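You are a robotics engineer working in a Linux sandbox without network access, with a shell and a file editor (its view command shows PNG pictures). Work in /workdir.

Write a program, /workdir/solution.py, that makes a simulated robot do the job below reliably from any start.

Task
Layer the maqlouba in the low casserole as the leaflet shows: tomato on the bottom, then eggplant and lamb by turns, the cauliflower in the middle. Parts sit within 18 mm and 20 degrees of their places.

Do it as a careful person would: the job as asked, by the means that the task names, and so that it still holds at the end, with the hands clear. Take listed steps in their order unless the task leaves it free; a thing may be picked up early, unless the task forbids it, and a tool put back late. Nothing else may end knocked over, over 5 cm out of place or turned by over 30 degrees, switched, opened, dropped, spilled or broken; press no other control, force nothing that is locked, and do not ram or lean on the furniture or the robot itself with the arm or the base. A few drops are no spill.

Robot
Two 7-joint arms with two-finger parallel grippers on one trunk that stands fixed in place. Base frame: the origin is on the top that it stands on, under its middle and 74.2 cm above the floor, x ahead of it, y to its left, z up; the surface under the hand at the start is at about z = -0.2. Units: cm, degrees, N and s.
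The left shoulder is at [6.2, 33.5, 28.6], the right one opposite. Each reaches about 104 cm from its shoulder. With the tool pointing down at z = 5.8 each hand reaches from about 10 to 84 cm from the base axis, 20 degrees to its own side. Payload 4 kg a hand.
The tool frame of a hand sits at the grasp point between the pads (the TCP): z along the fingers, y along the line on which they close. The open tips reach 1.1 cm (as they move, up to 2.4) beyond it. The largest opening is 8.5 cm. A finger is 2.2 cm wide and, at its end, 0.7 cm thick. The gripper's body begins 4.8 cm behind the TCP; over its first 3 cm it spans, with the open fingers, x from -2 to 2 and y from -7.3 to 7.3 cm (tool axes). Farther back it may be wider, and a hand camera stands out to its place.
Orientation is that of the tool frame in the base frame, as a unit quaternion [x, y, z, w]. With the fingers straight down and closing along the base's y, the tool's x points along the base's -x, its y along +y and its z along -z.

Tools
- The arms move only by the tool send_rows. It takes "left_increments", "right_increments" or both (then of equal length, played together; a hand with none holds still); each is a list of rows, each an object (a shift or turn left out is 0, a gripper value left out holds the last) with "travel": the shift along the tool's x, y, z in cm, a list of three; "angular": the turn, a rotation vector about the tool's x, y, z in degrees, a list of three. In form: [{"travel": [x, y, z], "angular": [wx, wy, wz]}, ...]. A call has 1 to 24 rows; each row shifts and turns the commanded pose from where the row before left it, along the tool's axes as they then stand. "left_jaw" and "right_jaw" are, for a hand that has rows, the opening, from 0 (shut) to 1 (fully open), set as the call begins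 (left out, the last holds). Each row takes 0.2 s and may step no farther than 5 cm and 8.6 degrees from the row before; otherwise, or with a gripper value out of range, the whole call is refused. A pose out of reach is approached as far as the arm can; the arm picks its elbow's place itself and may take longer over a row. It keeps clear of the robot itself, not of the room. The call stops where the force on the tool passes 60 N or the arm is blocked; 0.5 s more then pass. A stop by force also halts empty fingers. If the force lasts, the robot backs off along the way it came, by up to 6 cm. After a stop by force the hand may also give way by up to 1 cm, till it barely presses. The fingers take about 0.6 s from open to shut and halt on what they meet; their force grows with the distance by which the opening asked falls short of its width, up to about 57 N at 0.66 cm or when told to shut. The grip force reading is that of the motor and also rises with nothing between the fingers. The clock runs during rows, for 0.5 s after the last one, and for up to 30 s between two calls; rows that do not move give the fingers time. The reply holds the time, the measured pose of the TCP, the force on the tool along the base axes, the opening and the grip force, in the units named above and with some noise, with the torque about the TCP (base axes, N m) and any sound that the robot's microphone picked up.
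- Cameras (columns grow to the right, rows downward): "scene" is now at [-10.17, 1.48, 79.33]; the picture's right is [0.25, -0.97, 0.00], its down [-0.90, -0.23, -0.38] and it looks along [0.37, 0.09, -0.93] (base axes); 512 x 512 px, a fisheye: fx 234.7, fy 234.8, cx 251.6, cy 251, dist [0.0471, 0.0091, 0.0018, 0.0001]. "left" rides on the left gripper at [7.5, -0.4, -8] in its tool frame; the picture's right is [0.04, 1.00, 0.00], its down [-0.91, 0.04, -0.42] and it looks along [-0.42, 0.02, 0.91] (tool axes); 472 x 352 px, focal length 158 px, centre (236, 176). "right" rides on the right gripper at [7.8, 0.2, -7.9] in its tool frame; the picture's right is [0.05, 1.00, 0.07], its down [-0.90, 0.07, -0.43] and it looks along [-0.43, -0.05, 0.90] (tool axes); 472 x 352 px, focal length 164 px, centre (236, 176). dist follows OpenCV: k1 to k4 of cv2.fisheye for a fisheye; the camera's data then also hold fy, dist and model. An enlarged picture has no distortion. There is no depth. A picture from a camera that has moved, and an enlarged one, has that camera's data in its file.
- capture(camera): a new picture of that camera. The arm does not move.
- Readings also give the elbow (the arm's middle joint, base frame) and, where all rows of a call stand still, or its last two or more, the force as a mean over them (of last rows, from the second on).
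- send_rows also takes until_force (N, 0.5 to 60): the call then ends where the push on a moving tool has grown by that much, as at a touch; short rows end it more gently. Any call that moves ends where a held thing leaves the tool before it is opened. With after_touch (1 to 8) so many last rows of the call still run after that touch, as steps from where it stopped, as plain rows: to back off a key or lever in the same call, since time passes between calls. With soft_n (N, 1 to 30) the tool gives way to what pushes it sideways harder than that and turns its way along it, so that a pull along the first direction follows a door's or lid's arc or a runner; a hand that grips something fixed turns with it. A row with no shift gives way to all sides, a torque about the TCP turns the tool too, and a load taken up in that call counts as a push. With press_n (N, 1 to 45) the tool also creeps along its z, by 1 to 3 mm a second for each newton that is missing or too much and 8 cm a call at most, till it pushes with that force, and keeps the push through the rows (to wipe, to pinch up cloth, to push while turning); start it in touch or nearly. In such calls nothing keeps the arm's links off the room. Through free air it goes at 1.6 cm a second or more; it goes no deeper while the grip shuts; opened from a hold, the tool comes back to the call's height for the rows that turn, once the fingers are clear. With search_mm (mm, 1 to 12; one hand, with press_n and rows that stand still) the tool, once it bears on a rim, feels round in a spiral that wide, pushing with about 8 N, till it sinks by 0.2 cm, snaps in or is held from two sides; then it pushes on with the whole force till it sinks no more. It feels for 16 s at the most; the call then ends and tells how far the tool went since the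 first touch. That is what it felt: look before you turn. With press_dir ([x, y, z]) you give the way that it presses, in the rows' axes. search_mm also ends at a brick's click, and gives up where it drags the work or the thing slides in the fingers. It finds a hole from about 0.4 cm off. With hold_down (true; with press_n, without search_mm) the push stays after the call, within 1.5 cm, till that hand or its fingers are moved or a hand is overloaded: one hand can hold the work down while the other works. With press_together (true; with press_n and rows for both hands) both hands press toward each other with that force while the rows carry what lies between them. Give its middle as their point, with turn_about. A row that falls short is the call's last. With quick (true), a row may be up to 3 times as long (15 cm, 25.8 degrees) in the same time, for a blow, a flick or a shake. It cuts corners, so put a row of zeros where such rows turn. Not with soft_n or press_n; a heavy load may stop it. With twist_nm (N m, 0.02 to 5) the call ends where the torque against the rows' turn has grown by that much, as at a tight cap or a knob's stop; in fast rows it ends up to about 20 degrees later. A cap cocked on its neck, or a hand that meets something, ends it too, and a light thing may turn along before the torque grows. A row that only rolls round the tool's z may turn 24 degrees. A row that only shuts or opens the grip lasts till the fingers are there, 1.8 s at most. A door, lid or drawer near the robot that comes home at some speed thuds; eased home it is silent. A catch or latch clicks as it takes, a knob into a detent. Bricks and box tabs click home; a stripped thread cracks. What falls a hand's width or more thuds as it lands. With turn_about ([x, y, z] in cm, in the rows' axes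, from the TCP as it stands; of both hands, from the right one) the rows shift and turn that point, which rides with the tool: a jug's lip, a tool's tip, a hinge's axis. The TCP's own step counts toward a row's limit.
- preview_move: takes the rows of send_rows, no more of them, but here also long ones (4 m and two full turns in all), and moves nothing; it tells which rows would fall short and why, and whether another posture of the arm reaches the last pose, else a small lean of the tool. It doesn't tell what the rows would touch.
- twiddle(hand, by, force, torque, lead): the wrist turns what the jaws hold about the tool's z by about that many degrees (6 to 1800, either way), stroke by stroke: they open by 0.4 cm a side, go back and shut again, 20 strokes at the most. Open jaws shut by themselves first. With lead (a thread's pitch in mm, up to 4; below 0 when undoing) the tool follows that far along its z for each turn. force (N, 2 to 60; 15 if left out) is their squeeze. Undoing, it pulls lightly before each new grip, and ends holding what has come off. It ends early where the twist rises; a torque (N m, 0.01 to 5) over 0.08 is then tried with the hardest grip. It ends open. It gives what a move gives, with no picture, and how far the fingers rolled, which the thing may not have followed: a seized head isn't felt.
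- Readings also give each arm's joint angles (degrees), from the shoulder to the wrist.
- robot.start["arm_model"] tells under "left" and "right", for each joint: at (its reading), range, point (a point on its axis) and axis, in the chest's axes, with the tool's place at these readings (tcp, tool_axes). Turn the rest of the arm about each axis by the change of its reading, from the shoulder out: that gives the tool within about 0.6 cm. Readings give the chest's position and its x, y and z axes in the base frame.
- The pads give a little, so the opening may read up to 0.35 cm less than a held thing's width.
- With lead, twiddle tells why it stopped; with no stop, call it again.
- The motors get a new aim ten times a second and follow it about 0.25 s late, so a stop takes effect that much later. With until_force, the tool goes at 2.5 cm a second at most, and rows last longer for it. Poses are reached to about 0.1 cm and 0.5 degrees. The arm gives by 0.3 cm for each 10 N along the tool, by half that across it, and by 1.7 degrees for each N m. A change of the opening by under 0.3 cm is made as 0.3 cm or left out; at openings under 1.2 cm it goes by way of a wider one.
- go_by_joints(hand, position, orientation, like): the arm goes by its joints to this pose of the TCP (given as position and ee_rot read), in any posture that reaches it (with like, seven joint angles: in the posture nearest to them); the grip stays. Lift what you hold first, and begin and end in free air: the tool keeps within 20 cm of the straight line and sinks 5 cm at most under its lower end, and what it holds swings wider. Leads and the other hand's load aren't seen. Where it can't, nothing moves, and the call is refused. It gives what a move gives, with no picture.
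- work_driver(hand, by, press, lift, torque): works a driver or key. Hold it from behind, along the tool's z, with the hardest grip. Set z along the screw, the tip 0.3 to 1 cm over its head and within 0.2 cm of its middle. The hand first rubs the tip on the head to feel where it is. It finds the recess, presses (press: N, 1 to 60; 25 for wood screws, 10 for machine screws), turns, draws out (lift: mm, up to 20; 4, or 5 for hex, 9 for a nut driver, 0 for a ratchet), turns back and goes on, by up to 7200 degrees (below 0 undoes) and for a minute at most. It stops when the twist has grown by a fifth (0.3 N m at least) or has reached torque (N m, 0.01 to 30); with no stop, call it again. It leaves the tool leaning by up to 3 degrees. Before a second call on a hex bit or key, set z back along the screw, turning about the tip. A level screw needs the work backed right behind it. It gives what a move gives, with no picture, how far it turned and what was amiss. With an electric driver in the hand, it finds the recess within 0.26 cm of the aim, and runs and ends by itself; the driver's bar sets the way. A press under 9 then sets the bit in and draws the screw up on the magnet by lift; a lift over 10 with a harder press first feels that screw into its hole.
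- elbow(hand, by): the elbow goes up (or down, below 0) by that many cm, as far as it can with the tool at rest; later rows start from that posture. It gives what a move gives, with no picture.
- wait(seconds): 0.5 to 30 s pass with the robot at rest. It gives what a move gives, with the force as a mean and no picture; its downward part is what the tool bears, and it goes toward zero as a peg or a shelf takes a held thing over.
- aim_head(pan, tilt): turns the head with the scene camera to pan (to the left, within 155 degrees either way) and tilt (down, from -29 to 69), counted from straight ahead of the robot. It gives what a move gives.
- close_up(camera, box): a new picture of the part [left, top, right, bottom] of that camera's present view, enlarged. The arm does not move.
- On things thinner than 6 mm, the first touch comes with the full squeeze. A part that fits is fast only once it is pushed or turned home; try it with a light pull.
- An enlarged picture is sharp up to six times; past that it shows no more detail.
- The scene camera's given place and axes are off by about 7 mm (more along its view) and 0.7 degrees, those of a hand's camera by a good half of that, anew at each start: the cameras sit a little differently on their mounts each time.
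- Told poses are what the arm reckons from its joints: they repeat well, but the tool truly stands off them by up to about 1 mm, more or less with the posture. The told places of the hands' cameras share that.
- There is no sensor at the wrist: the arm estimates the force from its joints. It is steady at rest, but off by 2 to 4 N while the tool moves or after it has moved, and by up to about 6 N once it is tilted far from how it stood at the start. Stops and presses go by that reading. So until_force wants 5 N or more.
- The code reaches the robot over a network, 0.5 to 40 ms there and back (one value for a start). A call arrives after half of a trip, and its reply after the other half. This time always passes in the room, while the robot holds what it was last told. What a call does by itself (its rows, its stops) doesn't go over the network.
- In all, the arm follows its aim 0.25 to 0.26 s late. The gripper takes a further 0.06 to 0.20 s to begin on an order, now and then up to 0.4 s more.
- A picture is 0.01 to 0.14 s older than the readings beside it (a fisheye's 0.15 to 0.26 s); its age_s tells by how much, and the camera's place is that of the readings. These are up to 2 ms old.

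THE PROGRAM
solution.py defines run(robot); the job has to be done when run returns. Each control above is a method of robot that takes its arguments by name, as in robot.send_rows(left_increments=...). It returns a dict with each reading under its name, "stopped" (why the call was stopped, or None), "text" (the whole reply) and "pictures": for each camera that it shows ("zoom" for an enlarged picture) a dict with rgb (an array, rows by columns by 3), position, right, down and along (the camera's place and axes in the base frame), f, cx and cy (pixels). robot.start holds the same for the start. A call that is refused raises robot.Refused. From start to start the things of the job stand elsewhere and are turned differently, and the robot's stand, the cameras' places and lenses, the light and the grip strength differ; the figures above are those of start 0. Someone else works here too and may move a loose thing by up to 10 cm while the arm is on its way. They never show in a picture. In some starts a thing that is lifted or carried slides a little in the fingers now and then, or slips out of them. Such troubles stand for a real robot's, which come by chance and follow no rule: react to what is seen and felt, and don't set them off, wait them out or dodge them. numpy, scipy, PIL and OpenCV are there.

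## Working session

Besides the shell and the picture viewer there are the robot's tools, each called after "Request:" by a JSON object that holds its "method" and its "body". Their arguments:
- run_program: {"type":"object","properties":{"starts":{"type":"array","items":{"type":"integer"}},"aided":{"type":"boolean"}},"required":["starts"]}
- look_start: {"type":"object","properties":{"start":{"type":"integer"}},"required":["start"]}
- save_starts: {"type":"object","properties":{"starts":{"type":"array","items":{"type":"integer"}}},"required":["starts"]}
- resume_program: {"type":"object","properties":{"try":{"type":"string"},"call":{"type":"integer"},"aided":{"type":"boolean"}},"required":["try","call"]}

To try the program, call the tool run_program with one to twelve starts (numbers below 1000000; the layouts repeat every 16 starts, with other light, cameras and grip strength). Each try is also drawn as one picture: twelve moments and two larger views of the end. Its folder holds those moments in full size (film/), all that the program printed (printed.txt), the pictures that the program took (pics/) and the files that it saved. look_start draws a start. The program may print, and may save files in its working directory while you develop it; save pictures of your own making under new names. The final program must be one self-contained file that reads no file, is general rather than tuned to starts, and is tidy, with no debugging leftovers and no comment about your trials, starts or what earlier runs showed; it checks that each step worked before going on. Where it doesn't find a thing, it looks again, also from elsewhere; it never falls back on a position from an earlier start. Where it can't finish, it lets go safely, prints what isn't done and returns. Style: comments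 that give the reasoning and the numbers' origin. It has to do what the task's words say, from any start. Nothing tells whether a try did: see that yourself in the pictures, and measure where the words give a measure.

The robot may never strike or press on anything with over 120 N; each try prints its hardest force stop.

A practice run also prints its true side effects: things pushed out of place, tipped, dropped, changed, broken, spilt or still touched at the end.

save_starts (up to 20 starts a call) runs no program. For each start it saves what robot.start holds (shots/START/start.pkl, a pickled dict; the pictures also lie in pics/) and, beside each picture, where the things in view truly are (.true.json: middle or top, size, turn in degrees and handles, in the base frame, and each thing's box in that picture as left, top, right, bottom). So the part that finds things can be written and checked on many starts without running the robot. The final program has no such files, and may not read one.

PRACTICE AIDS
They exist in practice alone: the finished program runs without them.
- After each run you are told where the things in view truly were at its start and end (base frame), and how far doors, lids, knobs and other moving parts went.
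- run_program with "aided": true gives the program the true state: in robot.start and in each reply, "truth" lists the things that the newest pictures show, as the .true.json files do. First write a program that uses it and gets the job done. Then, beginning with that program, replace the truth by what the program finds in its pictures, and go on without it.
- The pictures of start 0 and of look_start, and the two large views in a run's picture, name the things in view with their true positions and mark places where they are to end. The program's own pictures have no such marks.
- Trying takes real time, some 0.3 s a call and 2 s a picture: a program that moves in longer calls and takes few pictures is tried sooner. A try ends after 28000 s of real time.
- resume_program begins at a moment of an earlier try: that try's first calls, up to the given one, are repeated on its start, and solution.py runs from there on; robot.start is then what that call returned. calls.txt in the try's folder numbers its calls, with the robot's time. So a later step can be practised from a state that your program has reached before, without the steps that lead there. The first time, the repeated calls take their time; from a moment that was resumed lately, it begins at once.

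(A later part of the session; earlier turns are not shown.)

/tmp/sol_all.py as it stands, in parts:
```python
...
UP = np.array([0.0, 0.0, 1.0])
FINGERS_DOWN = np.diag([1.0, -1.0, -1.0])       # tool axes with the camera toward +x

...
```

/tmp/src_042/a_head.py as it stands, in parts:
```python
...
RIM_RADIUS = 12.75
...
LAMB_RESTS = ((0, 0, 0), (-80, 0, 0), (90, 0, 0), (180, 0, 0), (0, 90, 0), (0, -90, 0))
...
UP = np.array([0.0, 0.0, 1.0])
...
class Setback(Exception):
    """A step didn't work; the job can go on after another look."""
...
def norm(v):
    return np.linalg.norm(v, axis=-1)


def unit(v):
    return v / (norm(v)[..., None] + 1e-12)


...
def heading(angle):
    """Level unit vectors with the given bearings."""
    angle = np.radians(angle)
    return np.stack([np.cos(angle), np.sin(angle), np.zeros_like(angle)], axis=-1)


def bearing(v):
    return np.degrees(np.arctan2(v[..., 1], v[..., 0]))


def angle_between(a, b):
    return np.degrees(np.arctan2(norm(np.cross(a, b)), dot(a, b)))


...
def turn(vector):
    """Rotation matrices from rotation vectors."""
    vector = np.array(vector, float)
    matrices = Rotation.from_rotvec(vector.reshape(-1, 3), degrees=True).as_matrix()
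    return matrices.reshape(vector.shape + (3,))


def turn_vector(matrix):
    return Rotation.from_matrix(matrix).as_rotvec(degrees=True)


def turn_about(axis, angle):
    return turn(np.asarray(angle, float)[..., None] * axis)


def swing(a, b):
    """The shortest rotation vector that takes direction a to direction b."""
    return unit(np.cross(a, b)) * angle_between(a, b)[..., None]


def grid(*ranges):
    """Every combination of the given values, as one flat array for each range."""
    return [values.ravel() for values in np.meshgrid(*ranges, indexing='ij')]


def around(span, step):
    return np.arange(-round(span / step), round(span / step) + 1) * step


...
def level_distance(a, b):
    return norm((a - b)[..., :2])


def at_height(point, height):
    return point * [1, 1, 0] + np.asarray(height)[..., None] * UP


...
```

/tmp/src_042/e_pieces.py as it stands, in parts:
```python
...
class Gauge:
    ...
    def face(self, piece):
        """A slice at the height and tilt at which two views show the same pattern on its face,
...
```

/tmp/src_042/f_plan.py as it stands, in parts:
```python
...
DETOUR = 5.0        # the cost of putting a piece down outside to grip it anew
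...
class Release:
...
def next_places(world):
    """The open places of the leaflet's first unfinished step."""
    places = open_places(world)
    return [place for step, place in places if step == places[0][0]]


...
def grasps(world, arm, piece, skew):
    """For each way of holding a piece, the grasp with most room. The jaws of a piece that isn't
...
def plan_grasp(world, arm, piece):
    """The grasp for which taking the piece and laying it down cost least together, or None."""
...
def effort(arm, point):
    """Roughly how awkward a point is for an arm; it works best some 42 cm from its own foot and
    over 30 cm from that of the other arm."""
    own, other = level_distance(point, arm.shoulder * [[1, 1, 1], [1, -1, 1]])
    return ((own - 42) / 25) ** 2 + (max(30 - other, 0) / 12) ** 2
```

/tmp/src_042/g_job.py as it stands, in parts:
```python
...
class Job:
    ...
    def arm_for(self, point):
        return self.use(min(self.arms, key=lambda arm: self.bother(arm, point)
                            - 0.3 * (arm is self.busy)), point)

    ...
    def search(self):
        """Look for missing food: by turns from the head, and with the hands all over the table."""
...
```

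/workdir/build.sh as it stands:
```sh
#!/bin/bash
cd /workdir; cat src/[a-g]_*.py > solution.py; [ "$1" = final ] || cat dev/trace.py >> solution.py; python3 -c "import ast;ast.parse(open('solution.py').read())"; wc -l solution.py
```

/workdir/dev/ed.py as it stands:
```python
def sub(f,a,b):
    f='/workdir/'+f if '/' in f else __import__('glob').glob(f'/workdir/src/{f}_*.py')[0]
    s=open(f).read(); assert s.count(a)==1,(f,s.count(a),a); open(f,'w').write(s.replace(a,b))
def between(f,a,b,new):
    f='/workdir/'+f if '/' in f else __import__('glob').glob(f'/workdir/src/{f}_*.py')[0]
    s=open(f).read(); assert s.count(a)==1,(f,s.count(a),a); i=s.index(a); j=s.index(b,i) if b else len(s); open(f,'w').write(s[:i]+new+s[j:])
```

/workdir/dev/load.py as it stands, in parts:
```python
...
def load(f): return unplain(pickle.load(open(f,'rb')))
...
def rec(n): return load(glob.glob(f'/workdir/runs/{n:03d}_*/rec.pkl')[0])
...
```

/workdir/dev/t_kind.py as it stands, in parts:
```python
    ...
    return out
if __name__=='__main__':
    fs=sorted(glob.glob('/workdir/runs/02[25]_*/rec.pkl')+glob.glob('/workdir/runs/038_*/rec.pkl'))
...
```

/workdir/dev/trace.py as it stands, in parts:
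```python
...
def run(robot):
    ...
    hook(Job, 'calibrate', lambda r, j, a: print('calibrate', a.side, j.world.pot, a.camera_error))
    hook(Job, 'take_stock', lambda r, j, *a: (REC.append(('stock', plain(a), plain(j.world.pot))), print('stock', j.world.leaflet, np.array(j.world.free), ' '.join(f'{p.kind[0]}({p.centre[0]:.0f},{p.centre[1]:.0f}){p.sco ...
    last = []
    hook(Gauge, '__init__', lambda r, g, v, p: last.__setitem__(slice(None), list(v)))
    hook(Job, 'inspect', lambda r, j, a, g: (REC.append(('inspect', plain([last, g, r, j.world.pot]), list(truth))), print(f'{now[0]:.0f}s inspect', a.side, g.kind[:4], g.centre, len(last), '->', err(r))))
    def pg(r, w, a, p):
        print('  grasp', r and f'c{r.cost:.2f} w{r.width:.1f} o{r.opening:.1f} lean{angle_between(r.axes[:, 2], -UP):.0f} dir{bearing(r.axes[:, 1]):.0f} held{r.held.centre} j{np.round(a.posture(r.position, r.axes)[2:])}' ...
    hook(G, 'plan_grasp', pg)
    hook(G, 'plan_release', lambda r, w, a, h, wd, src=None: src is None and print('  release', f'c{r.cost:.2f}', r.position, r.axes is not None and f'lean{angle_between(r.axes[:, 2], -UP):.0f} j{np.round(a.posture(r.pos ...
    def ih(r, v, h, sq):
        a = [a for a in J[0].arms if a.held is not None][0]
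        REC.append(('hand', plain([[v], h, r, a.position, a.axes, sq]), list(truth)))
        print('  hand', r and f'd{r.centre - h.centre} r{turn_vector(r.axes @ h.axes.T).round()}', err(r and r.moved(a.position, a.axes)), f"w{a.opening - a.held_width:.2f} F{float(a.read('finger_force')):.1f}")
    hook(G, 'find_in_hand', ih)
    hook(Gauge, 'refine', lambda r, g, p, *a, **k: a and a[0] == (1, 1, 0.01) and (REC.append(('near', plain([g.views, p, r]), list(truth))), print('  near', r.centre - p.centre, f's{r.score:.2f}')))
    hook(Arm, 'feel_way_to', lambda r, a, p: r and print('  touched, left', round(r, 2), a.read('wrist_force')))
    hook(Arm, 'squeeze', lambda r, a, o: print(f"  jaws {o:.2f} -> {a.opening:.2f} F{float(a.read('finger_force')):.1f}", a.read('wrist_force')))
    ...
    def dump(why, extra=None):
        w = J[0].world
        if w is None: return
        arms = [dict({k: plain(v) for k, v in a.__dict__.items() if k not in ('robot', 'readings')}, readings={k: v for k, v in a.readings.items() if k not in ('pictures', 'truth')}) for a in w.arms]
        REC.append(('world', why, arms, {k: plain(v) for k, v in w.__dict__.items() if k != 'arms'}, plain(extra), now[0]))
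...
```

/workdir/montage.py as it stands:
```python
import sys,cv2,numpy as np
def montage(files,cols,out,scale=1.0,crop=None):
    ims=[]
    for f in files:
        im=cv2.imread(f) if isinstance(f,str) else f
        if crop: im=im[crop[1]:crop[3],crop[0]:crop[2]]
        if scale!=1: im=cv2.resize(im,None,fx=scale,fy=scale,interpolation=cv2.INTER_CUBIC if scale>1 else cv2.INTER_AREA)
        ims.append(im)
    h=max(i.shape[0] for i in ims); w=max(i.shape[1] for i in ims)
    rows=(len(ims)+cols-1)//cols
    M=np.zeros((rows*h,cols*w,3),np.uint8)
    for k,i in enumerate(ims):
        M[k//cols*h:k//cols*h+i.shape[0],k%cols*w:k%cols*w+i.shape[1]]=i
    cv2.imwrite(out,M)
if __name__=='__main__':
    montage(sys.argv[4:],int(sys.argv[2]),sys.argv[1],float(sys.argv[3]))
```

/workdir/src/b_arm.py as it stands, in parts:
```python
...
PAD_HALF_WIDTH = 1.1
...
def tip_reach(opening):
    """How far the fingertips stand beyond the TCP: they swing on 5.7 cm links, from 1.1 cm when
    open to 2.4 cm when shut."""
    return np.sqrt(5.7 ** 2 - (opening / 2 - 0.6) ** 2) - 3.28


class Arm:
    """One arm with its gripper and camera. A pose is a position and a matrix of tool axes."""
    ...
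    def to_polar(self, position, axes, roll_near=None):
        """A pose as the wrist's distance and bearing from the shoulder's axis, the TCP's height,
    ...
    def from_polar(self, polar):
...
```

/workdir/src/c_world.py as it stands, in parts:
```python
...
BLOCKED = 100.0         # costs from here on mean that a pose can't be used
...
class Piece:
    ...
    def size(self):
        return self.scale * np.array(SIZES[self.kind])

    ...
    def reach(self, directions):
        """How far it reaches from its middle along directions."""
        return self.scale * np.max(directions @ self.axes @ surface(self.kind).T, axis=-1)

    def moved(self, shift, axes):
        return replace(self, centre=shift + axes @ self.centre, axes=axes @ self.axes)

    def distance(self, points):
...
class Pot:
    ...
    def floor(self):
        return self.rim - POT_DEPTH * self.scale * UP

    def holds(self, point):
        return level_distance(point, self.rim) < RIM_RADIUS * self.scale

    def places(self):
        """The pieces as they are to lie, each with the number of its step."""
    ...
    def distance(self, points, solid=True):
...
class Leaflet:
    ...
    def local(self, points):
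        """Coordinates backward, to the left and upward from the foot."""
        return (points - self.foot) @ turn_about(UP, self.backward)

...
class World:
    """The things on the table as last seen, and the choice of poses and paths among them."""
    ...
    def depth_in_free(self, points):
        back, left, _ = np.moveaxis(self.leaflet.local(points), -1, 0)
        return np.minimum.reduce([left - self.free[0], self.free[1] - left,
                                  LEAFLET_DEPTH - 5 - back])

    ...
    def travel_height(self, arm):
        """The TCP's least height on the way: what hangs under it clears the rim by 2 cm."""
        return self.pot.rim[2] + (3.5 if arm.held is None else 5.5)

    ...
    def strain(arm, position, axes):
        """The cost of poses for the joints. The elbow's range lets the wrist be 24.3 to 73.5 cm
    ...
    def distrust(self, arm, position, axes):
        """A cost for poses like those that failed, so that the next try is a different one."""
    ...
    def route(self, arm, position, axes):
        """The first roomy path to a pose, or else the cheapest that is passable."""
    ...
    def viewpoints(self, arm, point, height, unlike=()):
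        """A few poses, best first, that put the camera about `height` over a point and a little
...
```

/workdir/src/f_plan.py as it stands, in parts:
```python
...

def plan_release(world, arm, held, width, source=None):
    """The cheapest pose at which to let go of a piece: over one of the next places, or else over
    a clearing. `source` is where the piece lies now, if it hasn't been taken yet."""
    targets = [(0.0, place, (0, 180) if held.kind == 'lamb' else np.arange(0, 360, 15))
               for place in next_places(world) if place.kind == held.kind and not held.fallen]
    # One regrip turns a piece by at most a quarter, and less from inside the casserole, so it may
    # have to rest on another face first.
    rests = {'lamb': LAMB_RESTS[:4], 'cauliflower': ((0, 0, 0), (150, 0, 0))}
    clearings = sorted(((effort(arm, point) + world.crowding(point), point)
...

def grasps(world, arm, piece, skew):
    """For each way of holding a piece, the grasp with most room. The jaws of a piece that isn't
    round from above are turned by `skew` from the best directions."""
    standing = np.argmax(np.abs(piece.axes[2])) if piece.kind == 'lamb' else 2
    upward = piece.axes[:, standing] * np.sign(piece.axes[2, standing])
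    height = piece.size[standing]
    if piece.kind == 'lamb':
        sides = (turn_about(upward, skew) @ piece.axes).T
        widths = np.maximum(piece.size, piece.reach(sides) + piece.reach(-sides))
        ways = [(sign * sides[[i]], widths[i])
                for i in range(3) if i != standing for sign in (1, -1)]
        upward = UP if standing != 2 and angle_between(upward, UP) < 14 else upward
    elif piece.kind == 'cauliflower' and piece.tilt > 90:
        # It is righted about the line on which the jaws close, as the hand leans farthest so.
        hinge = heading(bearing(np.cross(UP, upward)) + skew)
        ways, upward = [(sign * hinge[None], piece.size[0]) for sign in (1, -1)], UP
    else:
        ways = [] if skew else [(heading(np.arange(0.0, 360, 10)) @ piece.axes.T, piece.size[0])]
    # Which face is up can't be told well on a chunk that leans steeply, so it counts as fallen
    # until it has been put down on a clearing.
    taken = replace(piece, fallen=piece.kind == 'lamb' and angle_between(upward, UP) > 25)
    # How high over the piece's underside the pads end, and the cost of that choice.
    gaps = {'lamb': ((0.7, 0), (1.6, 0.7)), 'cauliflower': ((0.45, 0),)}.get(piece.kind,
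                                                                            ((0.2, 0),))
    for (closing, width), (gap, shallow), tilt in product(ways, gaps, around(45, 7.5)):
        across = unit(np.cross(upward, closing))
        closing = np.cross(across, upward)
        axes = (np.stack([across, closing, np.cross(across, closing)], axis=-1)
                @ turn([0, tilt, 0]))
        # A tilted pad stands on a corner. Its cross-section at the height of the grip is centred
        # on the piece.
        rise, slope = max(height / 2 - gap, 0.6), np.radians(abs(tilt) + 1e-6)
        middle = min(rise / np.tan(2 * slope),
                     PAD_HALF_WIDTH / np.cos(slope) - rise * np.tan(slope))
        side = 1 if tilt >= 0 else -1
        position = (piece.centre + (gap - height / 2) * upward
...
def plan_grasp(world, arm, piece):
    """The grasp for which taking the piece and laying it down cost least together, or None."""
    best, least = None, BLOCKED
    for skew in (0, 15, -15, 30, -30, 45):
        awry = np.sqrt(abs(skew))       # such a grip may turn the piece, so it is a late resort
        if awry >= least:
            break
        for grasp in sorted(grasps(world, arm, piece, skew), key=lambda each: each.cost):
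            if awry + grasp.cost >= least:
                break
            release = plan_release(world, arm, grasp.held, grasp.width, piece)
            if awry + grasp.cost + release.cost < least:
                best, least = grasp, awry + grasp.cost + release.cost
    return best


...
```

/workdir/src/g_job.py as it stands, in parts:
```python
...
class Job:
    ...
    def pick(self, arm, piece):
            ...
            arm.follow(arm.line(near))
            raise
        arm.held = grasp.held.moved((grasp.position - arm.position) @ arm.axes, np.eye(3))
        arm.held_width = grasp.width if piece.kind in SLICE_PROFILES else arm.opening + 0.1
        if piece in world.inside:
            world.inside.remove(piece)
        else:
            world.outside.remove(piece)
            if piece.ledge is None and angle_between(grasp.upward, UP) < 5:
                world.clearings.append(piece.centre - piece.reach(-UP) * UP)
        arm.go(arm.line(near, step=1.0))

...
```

```bash
cd /workdir && python - <<'E'
import sys; sys.path.insert(0,'dev')
from ed import *
between('f','def plan_release(','def grasps(','''def detours(world, arm, held, source):
    """The ways to put a piece down on a clearing: how it would lie, its spins and their costs.

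    One regrip turns a piece by at most a quarter, and less from a cramped spot, so it may have
    to rest on another face first. It has to do so where the hand can lean far to both sides.
    """
    spins = np.arange(0, 360, 30)
    spin, lean = grid(spins, (-40, 40))
    axes = turn_about(UP, spin + 90) @ FINGERS_DOWN @ turn_about(CLOSING, lean)
    clearings = []
    for point in world.clearings:
        cost = world.cost(arm, point + 2.2 * UP - 1.1 * axes[..., 2], axes, 6.5, target=source)
        either_way_round = cost.reshape(2, -1, 2).sum(axis=2).min(axis=0, initial=20)
        clearings.append((point, 3 * effort(arm, point), np.tile(either_way_round, 2)))
    clearings.sort(key=lambda each: each[1] + each[2].min())
    rests = {'lamb': LAMB_RESTS, 'cauliflower': ((0, 0, 0), (150, 0, 0))}
    for tip, (point, awkward, cramped) in product(rests.get(held.kind, ((0, 0, 0),)),
                                                  clearings[:4]):
        lying = replace(held, axes=turn(tip))
        cramped = any(tip) * np.roll(cramped, 3 if tip[1] else 0)       # jaws along the hinge
        yield (replace(lying, centre=point + lying.reach(-UP) * UP), spins,
               DETOUR * (1 + (norm(tip) / 60) ** 2) + awkward + cramped)


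def plan_release(world, arm, held, width, source=None, limit=BLOCKED):
    """The cheapest pose at which to let go of a piece, if one costs less than `limit`: over one
    of the next places, or else over a clearing. `source` is where the piece lies now, if it
    hasn't been taken yet."""
    spins = np.arange(0, 360, 180 if held.kind == 'lamb' else 15)
    targets = [(place, spins, 0 * spins) for place in next_places(world)
               if place.kind == held.kind and not held.fallen]
    if limit > DETOUR:
        targets += detours(world, arm, held, source)
    best = Release(limit, None, None)
    for target, spins, detour in targets:
        if detour.min() >= best.cost:
            continue
        # A piece may be let go a little tilted or off its place if that gives the hand room. On a
        # clearing the floret may be tilted more: from up to 48 degrees it falls on its cut face.
        leeway = 60 if detour.any() and held.kind == 'cauliflower' else 20
        which, slack, offset = grid(range(len(spins)), around(leeway, 10.0), around(0.6, 0.3))
        axes = (turn_about(UP, spins[which]) @ target.axes @ held.axes.T
                @ turn_about(CLOSING, slack))
        position = (target.centre + offset[:, None] * unit(at_height(target.axes[:, 1], 0))
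                    - axes @ held.centre)
        # The piece ends on the surface, unless the pads would touch that first.
        down = -axes[:, 2]
        pads = tip_reach(width) * down[:, 2] + np.abs(down[:, :2]) @ [PAD_HALF_WIDTH, width / 2]
        position[:, 2] = (target.centre[2] - target.reach(-UP)
                          + np.maximum(down @ held.centre + held.reach(down), pads + 0.1))
        cost = (detour[which] + leeway / 7 * (slack / leeway) ** 2 + (offset / 0.6) ** 2
                + (1 - down[:, 2]) + world.cost(arm, position, axes, width + 0.6, held, source)
                + world.strain(arm, at_height(position, world.travel_height(arm)), axes) / 2
                + world.distrust(arm, position, axes))
        if source is None:      # of nearly equal poses, the nearest
            cost += (level_distance(position, arm.position) / 60
                     + norm(turn_vector(arm.axes.T @ axes)) / 300)
        i = np.argmin(cost)
        if cost[i] < best.cost:
            best = Release(cost[i], position[i], axes[i])
    return best


''')
sub('f','''            release = plan_release(world, arm, grasp.held, grasp.width, piece)
            if awry + grasp.cost + release.cost < least:
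''','''            release = plan_release(world, arm, grasp.held, grasp.width, piece,
                                   least - awry - grasp.cost)
            if release.position is not None:
''')
sub('f',"((0.7, 0), (1.6, 0.7))","((0.7, 0), (1.6, 1.3))")
sub('a','''FINGERS_DOWN =''','''CLOSING = np.array([0.0, 1.0, 0.0])             # the line of the jaws, in the tool frame
FINGERS_DOWN =''')
sub('g','''            if piece.ledge is None and angle_between(grasp.upward, UP) < 5:
''','''            if ((piece.ledge is None or norm(piece.ledge) > 2.5)
                    and angle_between(grasp.upward, UP) < 5):
''')
sub('dev/trace.py',"wd, src=None:","wd, src=None, lim=0:")
E
cat > dev/worlds.py <<'E'
"""Build whole worlds (all pieces measured) from recorded runs."""
import sys; sys.path.insert(0,'/workdir/dev')
from load import *
import re, pickle
out={}
def plain(o):
    if isinstance(o,(View,Piece,Pot,Leaflet)): return dict({k:plain(v) for k,v in o.__dict__.items()},cls=type(o).__name__)
    if isinstance(o,(list,tuple)): return [plain(v) for v in o]
    if isinstance(o,dict): return {k:plain(v) for k,v in o.items()}
    return o
arms=None
for d in sorted(glob.glob('/workdir/runs/03[89]_start*')+glob.glob('/workdir/runs/04[0-2]_start*')):
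    n=int(d.split('start')[1]); R=load(d+'/rec.pkl')
    for r in R:
        if r[0]=='world' and arms is None: arms=r[2]
    ps=[]; pot=None
    for r in R:
        if r[0]=='inspect' and r[1][2] is not None:
            p=r[1][2]; pot=pot or r[1][3]
            if all(level_distance(p.centre,q.centre)>4 for q in ps) and sum(q.kind==p.kind for q in ps)<dict(tomato=7,eggplant=3,lamb=3,cauliflower=1)[p.kind]: ps.append(p)
    l=[x for x in open(d+'/log.txt') if x.startswith('stock')][1]
    m=re.search(r'foot=array\(\[(.*?)\]\), backward=np.\w+\((.*?)\)\) \[(.*?)\]',l)
    leaf=Leaflet(np.array([float(x) for x in m[1].split(',')]),float(m[2])); free=[float(x) for x in m[3].split()]
    if len(ps)==14: out[n%16]=dict(n=n,pot=pot,leaflet=leaf,free=free,pieces=ps)
for k,v in sorted(out.items()):
    ps=v['pieces'][:10]
    print(k,v['n'],'old',sum(p.ledge is None and p.tilt<5 for p in ps),'new',sum((p.ledge is None or norm(p.ledge)>2.5) and p.tilt<5 for p in ps),[None if p.ledge is None else round(float(norm(p.ledge)),1) for p in ps])
pickle.dump(plain([arms,out]),open('/workdir/dev/worlds.pkl','wb'))
E
python dev/worlds.py
```

```text
0 48 old 4 new 9 [4.1, 4.1, None, None, None, 2.9, None, None, 4.6, 4.3]
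1 49 old 3 new 9 [4.7, None, None, 5.0, 4.3, 5.3, None, 4.0, 2.5, 3.4]
2 2 old 4 new 8 [None, 4.7, None, 3.2, 5.2, None, 4.4, None, 2.5, 1.7]
3 19 old 4 new 10 [4.4, 5.5, 5.3, None, None, 2.9, None, None, 4.0, 4.9]
4 100 old 2 new 9 [2.0, 4.1, 2.6, 3.7, 5.0, None, 4.4, 4.0, None, 3.5]
5 101 old 3 new 9 [None, None, None, 3.1, 4.4, 4.6, 5.2, 4.4, None, 3.4]
6 102 old 6 new 10 [5.0, None, None, None, 2.8, None, None, 5.2, 4.3, None]
7 23 old 3 new 9 [4.6, None, None, 5.5, 4.6, None, 1.4, 4.3, 3.2, 3.5]
8 104 old 5 new 10 [4.3, None, None, 5.2, None, None, None, 4.9, 5.0, 5.0]
9 105 old 5 new 7 [None, None, 4.0, None, None, 4.9, None, 3.1, 3.5, 5.5]
10 106 old 3 new 8 [2.9, 4.3, None, 5.2, None, None, None, 5.0, 5.0, 2.5]
11 107 old 4 new 10 [None, 4.9, 2.9, None, None, None, 4.1, 3.1, 3.5, 3.2]
12 28 old 5 new 10 [4.3, None, None, 2.9, None, 5.3, None, 2.6, None, 3.8]
13 61 old 3 new 8 [4.3, None, None, None, 4.4, None, 4.3, 2.5, 4.7, 2.9]
14 14 old 4 new 10 [5.2, None, None, 5.5, 4.0, 2.9, None, 3.5, None, 5.5]
15 31 old 3 new 10 [4.3, None, 3.1, 2.8, None, 5.0, 3.8, 3.4, None, 3.5]
```

```bash
cd /workdir && cat > dev/dropsim.py <<'E'
import os; os.environ['OMP_NUM_THREADS']=os.environ['OPENBLAS_NUM_THREADS']='1'
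import sys; sys.path.insert(0,'/workdir/dev')
from load import *
import copy,time
ARMS,W=load('/workdir/dev/worlds.pkl')
def make(seed,kind,inside):
    rng=np.random.default_rng(seed); v=copy.deepcopy(W[seed%16]); arms=[]
    for d in copy.deepcopy(ARMS):
        a=Arm.__new__(Arm); a.__dict__.update(d); a.held=None; arms.append(a)
        a.position,a.axes=a.from_polar(np.array([24.,0,24,0,0,0]))
        a.polar=lambda a=a:a.to_polar(a.position,a.axes)
    w=World(arms,v['pot'],v['leaflet']); w.free=v['free']
    order=dict(tomato=0,eggplant=1,lamb=2,cauliflower=3); ps=sorted(v['pieces'],key=lambda p:order[p.kind])
    k=rng.choice([i for i,p in enumerate(ps) if p.kind==kind]); pl=[p for _,p in w.pot.places()]
    idx=[0]+list(1+rng.permutation(6))+list(7+rng.permutation(3))+list(10+rng.permutation(3))+[13]
    w.inside=[pl[i] for i in idx[:k]]; w.outside=ps[k+1:]
    w.clearings=[p.centre-p.reach(-UP)*UP for p in ps[:k+1] if (p.ledge is None or norm(p.ledge)>2.5) and p.tilt<5]
    src=ps[k]
    for _ in range(5000):
        tip=LAMB_RESTS[rng.choice(6,p=[.1,.25,.25,.3,.05,.05])] if kind=='lamb' else (150,0,0) if kind=='cauliflower' and rng.random()<.6 else (0,0,0)
        p=replace(src,axes=turn_about(UP,rng.uniform(0,360))@turn(tip),ledge=None,fallen=inside)
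        edge=heading(np.arange(0.,360,30)); edge=edge*p.reach(edge)[:,None]
        if inside:
            c=w.pot.floor+heading(rng.uniform(0,360))*np.sqrt(rng.random())*11
            if not w.pot.holds(c) or level_distance(c+edge,w.pot.rim).max()>(RIM_RADIUS-.7)*w.pot.scale: continue
            base=w.pot.floor[2]+(kind!='tomato')*1.23*w.pot.scale
            p.centre=at_height(c,base+p.reach(-UP))
            if all(level_distance(c,q.centre)>(q.size[0]+p.size[1])/2 for q in w.inside if q.centre[2]>base): w.inside.append(p); return w,p
        else:
            c=src.centre+rng.random()*(w.pot.rim-src.centre)+rng.normal(size=3)*5
            p.centre=at_height(c,w.pot.table+p.reach(-UP))
            if min(f(p.centre+edge).min() for f in (w.pot.distance,w.leaflet.distance,w.frame_distance))>0.05 and w.leaflet.local(c)[0]<10 and w.depth_in_free(c)>-3 and all(level_distance(c,q.centre)>5.5 for q in w.outside):
                w.outside.append(p); w.clearings=[q for q in w.clearings if level_distance(q,c)>6]; return w,p
    return None,None
def sim(args,verbose=False):
    seed,kind,inside=args; w,p=make(*args); t=time.time()
    if w is None: return None
    j=Job.__new__(Job); j.world=w; j.arms=w.arms; j.busy=None; log=[f'{seed} {kind[:4]} {"in" if inside else "out"} {p.centre[:2].round()} t{p.tilt:.0f} gaps{np.round([f(p.centre) for f in (lambda c:w.pot.distance(c,False),w.leaflet.distance,w.frame_distance)],1)} n{len(w.clearings)}:']
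    def travel(arm,pos,ax): w.route(arm,pos,ax); arm.position,arm.axes=pos,ax
    j.travel=travel
    for it in range(7):
        try:
            arm=j.arm_for(p.centre)
            if p in w.outside:
                vp=w.viewpoints(arm,p.centre,19)
                if not vp: raise Setback('noview')
                arm.position,arm.axes=vp[0]
                if not w.viewpoints(arm,p.centre,19,[vp[0][0]+vp[0][1]@arm.mount.position]): raise Setback('noview2')
            g=plan_grasp(w,arm,p)
            if g is None: raise Setback('None')
        except Setback as e:
            w.failed.append((arm,p.centre,np.zeros((3,3)))); log.append(arm.side[0]+':'+str(e)); 
            if it>3: break
            continue
        r=plan_release(w,arm,g.held,g.width,p)
        (w.inside if p in w.inside else w.outside).remove(p)
        if not w.pot.holds(p.centre): w.clearings.append(p.centre-p.reach(-UP)*UP)
        q=replace(g.held.moved(r.position,r.axes),fallen=False,measured=True)
        log.append(f'{arm.side[0]}:{g.cost:.0f}+{r.cost:.0f}>t{q.tilt:.0f}')
        arm.position,arm.axes=at_height(r.position,w.travel_height(arm)+2),r.axes
        if w.pot.holds(q.centre): return True,it+1,' '.join(log),time.time()-t
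        base=q.centre[2]-q.reach(-UP)
        rests=LAMB_RESTS if kind=='lamb' else ((150,0,0),) if kind=='cauliflower' and q.tilt>48 else ((0,0,0),)
        if kind=='cauliflower' and q.tilt>48: q.axes=turn(unit(swing(UP,q.axes[:,2]))*150)
        else:
            up=max((q.axes@turn(r).T@UP for r in rests),key=lambda u:u[2]); q.axes=turn(swing(up,UP))@q.axes
        q.centre=at_height(q.centre,base+q.reach(-UP)); p=q; w.outside.append(p); w.clearings=[c for c in w.clearings if level_distance(c,p.centre)>6]
    return False,9,' '.join(log),time.time()-t
if __name__=='__main__':
    from multiprocessing import Pool
    kinds=dict(t='tomato',e='eggplant',l='lamb',c='cauliflower')
    for spec in sys.argv[2:]:
        with Pool(2) as P: R=[r for r in P.map(sim,[(s,kinds[spec[0]],spec[1]=='i') for s in range(int(sys.argv[1]))],1) if r]
        print(spec,sum(r[0] for r in R),'/',len(R),np.bincount([r[1] for r in R]),round(np.mean([r[3] for r in R])),'s',flush=True)
        for r in [r for r in R if r[1]>4][:12]: print('  ',r[2],flush=True)
E
timeout 570 python dev/dropsim.py 32 lo li
```

```text
lo 31 / 32 [ 0  9 17  5  0  0  0  0  0  1] 13 s
   13 lamb out [ 18. -19.] t90 gaps[ 2.5 29.9 14. ] n10: r:None l:None l:None r:None r:None
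li 32 / 32 [ 0 10 17  5] 9 s
```

```bash
cd /workdir && timeout 3400 python dev/dropsim.py 128 to ti eo ei co ci lo li > /tmp/drop.txt 2>&1; cat /tmp/drop.txt
```

```text
Still running in the background as job /tmp/bash_jobs.1000/350a99852ed4 (pid 10303).
```

```bash
cat /tmp/drop.txt; ls /tmp/bash_jobs.1000/350a99852ed4
```

```text
to 128 / 128 [  0 126   1   1] 0 s
ti 128 / 128 [  0 128] 0 s
eo 127 / 128 [  0 125   0   0   0   2   0   0   0   1] 0 s
   4 eggp out [ 14. -30.] t0 gaps[ 7.4 29.9  3.8] n9: r:None r:None r:None r:None r:None
   20 eggp out [ 17. -30.] t0 gaps[ 5.7 27.5  6.3] n8: r:None r:None r:None r:None l:1+0>t0
   123 eggp out [ 51. -19.] t0 gaps[ 4.5  3.4 42.6] n8: r:None r:None r:None r:None l:4+0>t0
ei 128 / 128 [  0 128] 0 s
co 68 / 128 [ 0 54  0  4  4  2  1  3  0 60] 19 s
   0 caul out [48. 11.] t150 gaps[ 8.9  3.9 42.4] n12: l:3+57>t158 l:5+17>t58 l:2+14>t48 l:16+17>t58 l:2+14>t50 l:1+19>t58 l:3+14>t50
   3 caul out [26. 27.] t150 gaps[20.5 29.4 16.2] n12: l:1+15>t58 l:10+16>t60 l:4+15>t58 l:10+16>t60 l:5+16>t58 l:3+13>t50 l:4+15>t58
   4 caul out [30.  5.] t150 gaps[ 8.8 17.1 23.8] n13: r:2+15>t56 r:1+16>t60 r:2+13>t50 r:2+13>t50 r:2+13>t50 r:2+13>t50 r:2+13>t50
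   7 caul out [18.  3.] t150 gaps[ 4.6 27.  12.8] n13: r:1+37>t150 r:5+14>t60 r:5+14>t48 r:2+16>t60 r:4+18>t58 r:0+38>t150 r:3+15>t60
   8 caul out [33. 15.] t150 gaps[ 6.3 18.7 27.9] n14: l:2+15>t60 l:1+20>t60 r:2+13>t50 r:2+16>t60 r:1+17>t60 r:2+11>t40 r:0+0>t0
   9 caul out [ 12. -20.] t150 gaps[ 4.5 31.8  9.3] n11: r:None r:None l:None l:None r:None
   12 caul out [16. 34.] t150 gaps[21.2 32.   5.1] n12: l:3+39>t160 l:4+15>t60 l:0+39>t150 l:2+15>t50 l:0+39>t150 l:2+15>t50 l:0+39>t150
   15 caul out [38. 27.] t150 gaps[14.  15.5 27.5] n14: l:0+38>t150 l:2+16>t60 l:0+38>t160 l:4+14>t50 l:0+38>t160 l:4+14>t50 l:0+38>t160
   18 caul out [39. 13.] t150 gaps[11.  15.6 33.7] n11: l:0+44>t160 l:1+16>t60 l:2+15>t60 l:9+16>t58 l:2+15>t60 l:11+16>t58 l:2+15>t60
   20 caul out [33. 12.] t150 gaps[16.2 16.3 28.2] n12: l:2+14>t50 l:2+15>t59 l:1+15>t60 l:1+16>t59 l:2+14>t50 l:2+15>t59 l:1+15>t60
   22 caul out [38. 25.] t150 gaps[10.5 12.2 28. ] n13: l:1+17>t60 l:4+15>t60 l:2+16>t58 l:4+15>t50 l:3+14>t50 l:4+15>t50 l:3+14>t50
   25 caul out [ 11. -24.] t150 gaps[ 4.6 32.   5.5] n11: r:None r:None r:None r:None l:None
ci 56 / 128 [ 0 37  3 13  2  0  0  1  0 72] 11 s
   0 caul in [25. -3.] t150 gaps[ 2.3 25.8 18.2] n12: l:2+16>t50 l:0+58>t150 l:0+57>t150 l:2+17>t58 l:2+14>t50 l:6+18>t58 l:1+58>t160
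   4 caul in [ 38. -22.] t150 gaps[ 2.4 10.1 28.8] n13: r:None r:None l:None l:None r:None
   6 caul in [37. -6.] t150 gaps[ 2.2 15.4 30.1] n14: r:None l:None l:None r:None r:None
   7 caul in [30. -9.] t150 gaps[11.2 18.1 24.6] n13: l:2+37>t150 l:2+15>t60 l:2+15>t48 l:1+38>t158 l:2+13>t50 l:2+15>t48 l:1+38>t158
   8 caul in [36. -2.] t150 gaps[10.7 19.3 28.6] n14: r:None l:None l:None r:None r:None
   9 caul in [ 30. -21.] t150 gaps[11.5 16.4 21.9] n11: r:None l:3+39>t158 l:2+14>t50 l:1+39>t151 l:3+16>t59 l:2+13>t50 l:1+17>t60
   10 caul in [ 45. -23.] t150 gaps[10.2 18.7 35.3] n11: r:4+38>t150 r:2+13>t50 r:2+14>t50 r:2+13>t50 r:2+14>t50 r:2+13>t50 r:2+14>t50
   14 caul in [38.  8.] t150 gaps[11.7 17.  31.7] n13: l:3+37>t150 l:2+13>t50 l:1+38>t160 l:2+13>t50 l:1+38>t160 l:2+13>t50 l:1+38>t160
   15 caul in [34.  0.] t150 gaps[11.  19.6 26.4] n14: l:None r:None r:None l:None l:None
   20 caul in [ 29. -26.] t150 gaps[ 2.6 17.4 19.5] n13: r:None r:None l:None l:None r:None
   21 caul in [34. -4.] t150 gaps[10.9 18.4 27.3] n12: r:None l:None l:None r:None r:None
   22 caul in [38. 11.] t150 gaps[ 2.4 12.9 32.2] n14: l:3+16>t56 l:2+22>t56 l:2+16>t59 l:4+15>t60 l:1+16>t58 l:3+14>t50 l:0+39>t159
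pid
stderr
stdout
waiter
```

```bash
cd /workdir && tail -n +33 /tmp/drop.txt | cut -c1-170; ls dev; python - <<'E'
import sys; sys.path.insert(0,'dev')
from load import *
F=load('dev/flo.pkl'); f=F[0]; print([type(x) for x in f])
for f in F:
    t=[x for x in f if isinstance(x,dict) and 'tilt' in x]
    if t and t[0]['tilt']>20: print(f[0],t[0])
E
```

```text
   22 caul in [38. 11.] t150 gaps[ 2.4 12.9 32.2] n14: l:3+16>t56 l:2+22>t56 l:2+16>t59 l:4+15>t60 l:1+16>t58 l:3+14>t50 l:0+39>t159
base.py
cal.pkl
col.npy
col.py
col2.pkl
col2.py
collect1.py
collect2.py
collect3.py
dropsim.py
ed.py
flo.pkl
flo9.pkl
grips.py
hand.py
kind.pkl
lamb.npy
lamb.pkl
lambstat.py
layouts.json
layouts.py
leaf.py
load.py
prep.py
spot1.py
sum.py
t_cal.py
t_drop.py
t_face.py
t_fit.py
t_flo.py
t_flo2.py
t_flo3.py
t_flo4.py
t_flo5.py
t_flo6.py
t_flo7.py
t_flo8.py
t_flo9.py
t_hand.py
t_hand2.py
t_jaw.py
t_kind.py
t_lamb.py
t_near.py
t_ov.py
t_pot.py
t_prof.py
t_shape.py
t_stock.py
t_tune.py
trace.py
why.py
worlds.pkl
worlds.py
x_base.py
x_drop.py
x_grip.py
x_grip2.py
x_grip3.py
x_grip4.py
x_grip5.py
x_jaw.py
[<class 'str'>, <class 'list'>, <class 'dict'>, <class 'sol.Pot'>]
024_start5 {'name': 'cauliflower floret', 'centre': [41.9, 11.9, 2.4], 'size': [4.4, 4.3, 3.3], 'yaw': -57.0, 'tilt': 128, 'foot_top_z': [-0.9, 5.8]}
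024_start5 {'name': 'cauliflower floret', 'centre': [37.4, 9.3, 2.6], 'size': [4.4, 4.3, 3.3], 'yaw': 67.0, 'tilt': 67, 'foot_top_z': [-0.6, 5.9]}
024_start5 {'name': 'cauliflower floret', 'centre': [32.5, 24.3, 2.2], 'size': [4.4, 4.3, 3.3], 'yaw': 106.0, 'tilt': 152, 'foot_top_z': [-0.6, 5.1]}
024_start5 {'name': 'cauliflower floret', 'centre': [35.8, 9.1, 1.9], 'size': [4.4, 4.3, 3.3], 'yaw': 164.0, 'tilt': 53, 'foot_top_z': [-1.3, 5.0]}
024_start6 {'name': 'cauliflower floret', 'centre': [23.8, 34.1, 2.2], 'size': [4.3, 4.2, 3.3], 'yaw': -53.0, 'tilt': 133, 'foot_top_z': [-0.9, 5.3]}
024_start6 {'name': 'cauliflower floret', 'centre': [24.4, 34.1, 2.1], 'size': [4.3, 4.2, 3.3], 'yaw': -47.0, 'tilt': 158, 'foot_top_z': [-0.6, 4.7]}
024_start6 {'name': 'cauliflower floret', 'centre': [24.1, 42.1, 0.7], 'size': [4.3, 4.2, 3.3], 'yaw': 71.0, 'tilt': 158, 'foot_top_z': [-1.9, 3.2]}
024_start6 {'name': 'cauliflower floret', 'centre': [29.2, 34.2, 2.1], 'size': [4.3, 4.2, 3.3], 'yaw': 79.0, 'tilt': 142, 'foot_top_z': [-0.9, 5.1]}
```

```bash
cd /workdir && kill -- -$(cat /tmp/bash_jobs.1000/350a99852ed4/pid) 2>/dev/null; tail -n +34 /tmp/drop.txt | cut -c1-170; python - <<'E'
import sys; sys.path.insert(0,'dev')
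from ed import *
between('f','        # A piece may be let go a little tilted','        if source is None: ','''        # A piece may be let go a little tilted or off its place if that gives the hand room. On a
        # clearing it may also be a little high, and the floret as tilted as lets it still fall on
        # its cut face (up to 48 degrees).
        leeway = 40 if detour.any() and held.kind == 'cauliflower' else 20
        offsets = (np.arange(4)[:, None] * 0.4 * UP if detour.any()
                   else around(0.6, 0.3)[:, None] * target.axes[:, 1])
        which, slack, offset = grid(range(len(spins)), around(leeway, 10.0), range(len(offsets)))
        axes = (turn_about(UP, spins[which]) @ target.axes @ held.axes.T
                @ turn_about(CLOSING, slack))
        # The piece ends on the surface, unless the pads would touch that first.
        down = -axes[:, 2]
        pads = tip_reach(width) * down[:, 2] + np.abs(down[:, :2]) @ [PAD_HALF_WIDTH, width / 2]
        height = (target.centre[2] - target.reach(-UP)
                  + np.maximum(down @ held.centre + held.reach(down), pads + 0.1))
        position = at_height(target.centre - axes @ held.centre, height) + offsets[offset]
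        cost = (detour[which] + leeway / 7 * (slack / leeway) ** 2 + (1 - down[:, 2])
                + (norm(offsets[offset]) / 0.6) ** 2
                + world.cost(arm, position, axes, width + 0.6, held, source)
                + world.strain(arm, at_height(position, world.travel_height(arm)), axes) / 2
                + world.distrust(arm, position, axes))
''')
between('f','def grasps(','        across = unit(np.cross(upward','''def grasps(world, arm, piece, skew):
    """For each way of holding a piece, the grasp with most room. The jaws of a piece that isn't
    round from above are turned by `skew` from the best directions."""
    standing = np.argmax(np.abs(piece.axes[2])) if piece.kind == 'lamb' else 2
    upward = piece.axes[:, standing] * np.sign(piece.axes[2, standing])
    height = piece.size[standing]
    # `ways` are the lines on which the jaws may close, with the piece's width along them; `gaps`
    # say how high over its underside the pads end, with the cost of holding it less deeply.
    if piece.kind == 'lamb':
        sides = (turn_about(upward, skew) @ piece.axes).T
        widths = np.maximum(piece.size, piece.reach(sides) + piece.reach(-sides))
        ways = [(sign * sides[[i]], widths[i])
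                for i in range(3) if i != standing for sign in (1, -1)]
        upward = UP if standing != 2 and angle_between(upward, UP) < 14 else upward
        gaps = ((0.7, 0), (1.6, 1.3))
    elif piece.kind == 'cauliflower' and piece.tilt > 90:
        # It is righted about the line on which the jaws close, as the hand leans farthest so.
        hinge = heading(bearing(np.cross(UP, upward)) + skew)
        ways, upward = [(sign * hinge[None], piece.size[0]) for sign in (1, -1)], UP
        gaps = ((0.7, 0), (1.3, 1.3))
    else:
        ways = [] if skew else [(heading(np.arange(0.0, 360, 10)) @ piece.axes.T, piece.size[0])]
        gaps = ((0.45 if piece.kind == 'cauliflower' else 0.2, 0),)
    # Which face is up can't be told well on a chunk that leans steeply, so it counts as fallen
    # until it has been put down on a clearing.
    taken = replace(piece, fallen=piece.kind == 'lamb' and angle_between(upward, UP) > 25)
    for (closing, width), (gap, shallow), tilt in product(ways, gaps, around(52.5, 7.5)):
''')
E
sed -i 's/for r in \[r for r in R if r\[1\]>4\]\[:12\]/for r in [r for r in R if r[1]>4][:6]/' dev/dropsim.py; timeout 570 python dev/dropsim.py 32 co ci | cut -c1-170
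```

```text
co 29 / 32 [ 0 16  6  6  0  1  0  0  0  3] 16 s
   9 caul out [ 12. -20.] t150 gaps[ 4.5 31.8  9.3] n11: r:None r:None l:None l:None r:None
   12 caul out [16. 34.] t150 gaps[21.2 32.   5.1] n12: l:3+40>t160 l:0+57>t150 l:1+39>t150 l:2+16>t40 l:0+1>t0
   25 caul out [ 11. -24.] t150 gaps[ 4.6 32.   5.5] n11: r:None r:None r:None r:None l:None
   26 caul out [44.  1.] t150 gaps[12.3  2.8 37.2] n11: r:None r:None l:None l:None r:None
```

```bash
cd /workdir && python - <<'E'
import sys; sys.path.insert(0,'dev')
from ed import *
sub('f',"np.cross(UP, upward)) + skew)","np.cross(UP, upward)) + 2 * skew)")
sub('f','''The jaws of a piece that isn't
    round from above are turned by `skew` from the best directions."""''','''Where the direction of the jaws
    matters, `skew` turns them from the best one; 45 is the farthest."""''')
E
(timeout 2400 python dev/dropsim.py 32 co ci; timeout 2400 python dev/dropsim.py 80 lo li) > /tmp/drop.txt 2>&1; cut -c1-170 /tmp/drop.txt
```

```text
Still running in the background as job /tmp/bash_jobs.1000/4a7f02194354 (pid 10940).
```

```bash
cut -c1-170 /tmp/drop.txt
```

```text
co 31 / 32 [ 0 16  6  6  1  2  0  0  0  1] 16 s
   9 caul out [ 12. -20.] t150 gaps[ 4.5 31.8  9.3] n11: r:None r:None l:2+39>t154 l:3+21>t40 l:2+0>t0
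   12 caul out [16. 34.] t150 gaps[21.2 32.   5.1] n12: l:3+40>t160 l:0+57>t150 l:1+39>t150 l:2+17>t39 l:0+1>t0
   25 caul out [ 11. -24.] t150 gaps[ 4.6 32.   5.5] n11: r:None r:None r:None r:None l:None
ci 26 / 32 [0 9 6 8 1 0 1 1 0 6] 17 s
   0 caul in [25. -3.] t150 gaps[ 2.3 25.8 18.2] n12: l:None r:None r:None l:None l:None
   14 caul in [38.  8.] t150 gaps[11.7 17.  31.7] n13: l:1+37>t150 l:0+57>t150 l:0+38>t154 l:0+57>t150 l:4+17>t36 l:0+0>t0
   18 caul in [28. -4.] t150 gaps[ 2.4 24.5 20.9] n12: r:None l:None l:None r:None r:None
   21 caul in [34. -4.] t150 gaps[10.9 18.4 27.3] n12: r:1+57>t150 r:0+57>t150 r:0+57>t150 r:0+57>t150 r:0+57>t150 r:0+57>t150 r:0+57>t150
   22 caul in [38. 11.] t150 gaps[ 2.4 12.9 32.2] n14: l:4+39>t150 l:1+56>t150 l:0+38>t150 l:1+57>t150 l:0+39>t150 l:4+21>t40 l:0+1>t0
   23 caul in [ 30. -12.] t0 gaps[10.9 18.4 25.4] n13: l:None r:None r:None l:None l:None
lo 80 / 80 [ 0 26 42 12] 11 s
li 80 / 80 [ 0 30 40 10] 9 s

   13 lamb out [ 18. -19.] t90 gaps[ 2.5 29.9 14. ] n10: r:None l:None l:None r:None r:None
```

```bash
cd /workdir && python - <<'E'
import sys; sys.path.insert(0,'dev')
from ed import *
sub('f',"grid(spins, (-40, 40))","grid(spins, (-35, 35))")
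E
cat > dev/x_dropjob.py <<'E'

# practice only: let go of some pieces on their way, to exercise the recovery
_follow = Arm.follow
_todo = ['eggplant', 'lamb', 'cauliflower']
def _dropping(arm, poses, opening=None, **k):
    if arm.held is not None and arm.held.kind in _todo and len(poses) > 8 and 'fly' in [x.name for x in traceback.extract_stack()]:
        _todo.remove(arm.held.kind)
        n = int(np.random.default_rng(int(abs(arm.position[0]) * 1000)).uniform(0.25, 0.75) * len(poses))
        print('DROP', arm.held.kind, poses[n][0])
        return _follow(arm, poses[:n]) or _follow(arm, poses[n:], arm.held_width + 0.5)
    return _follow(arm, poses, opening, **k)
Arm.follow = _dropping
E
./build.sh; cat dev/x_dropjob.py >> solution.py
```

```text
2057 solution.py
```

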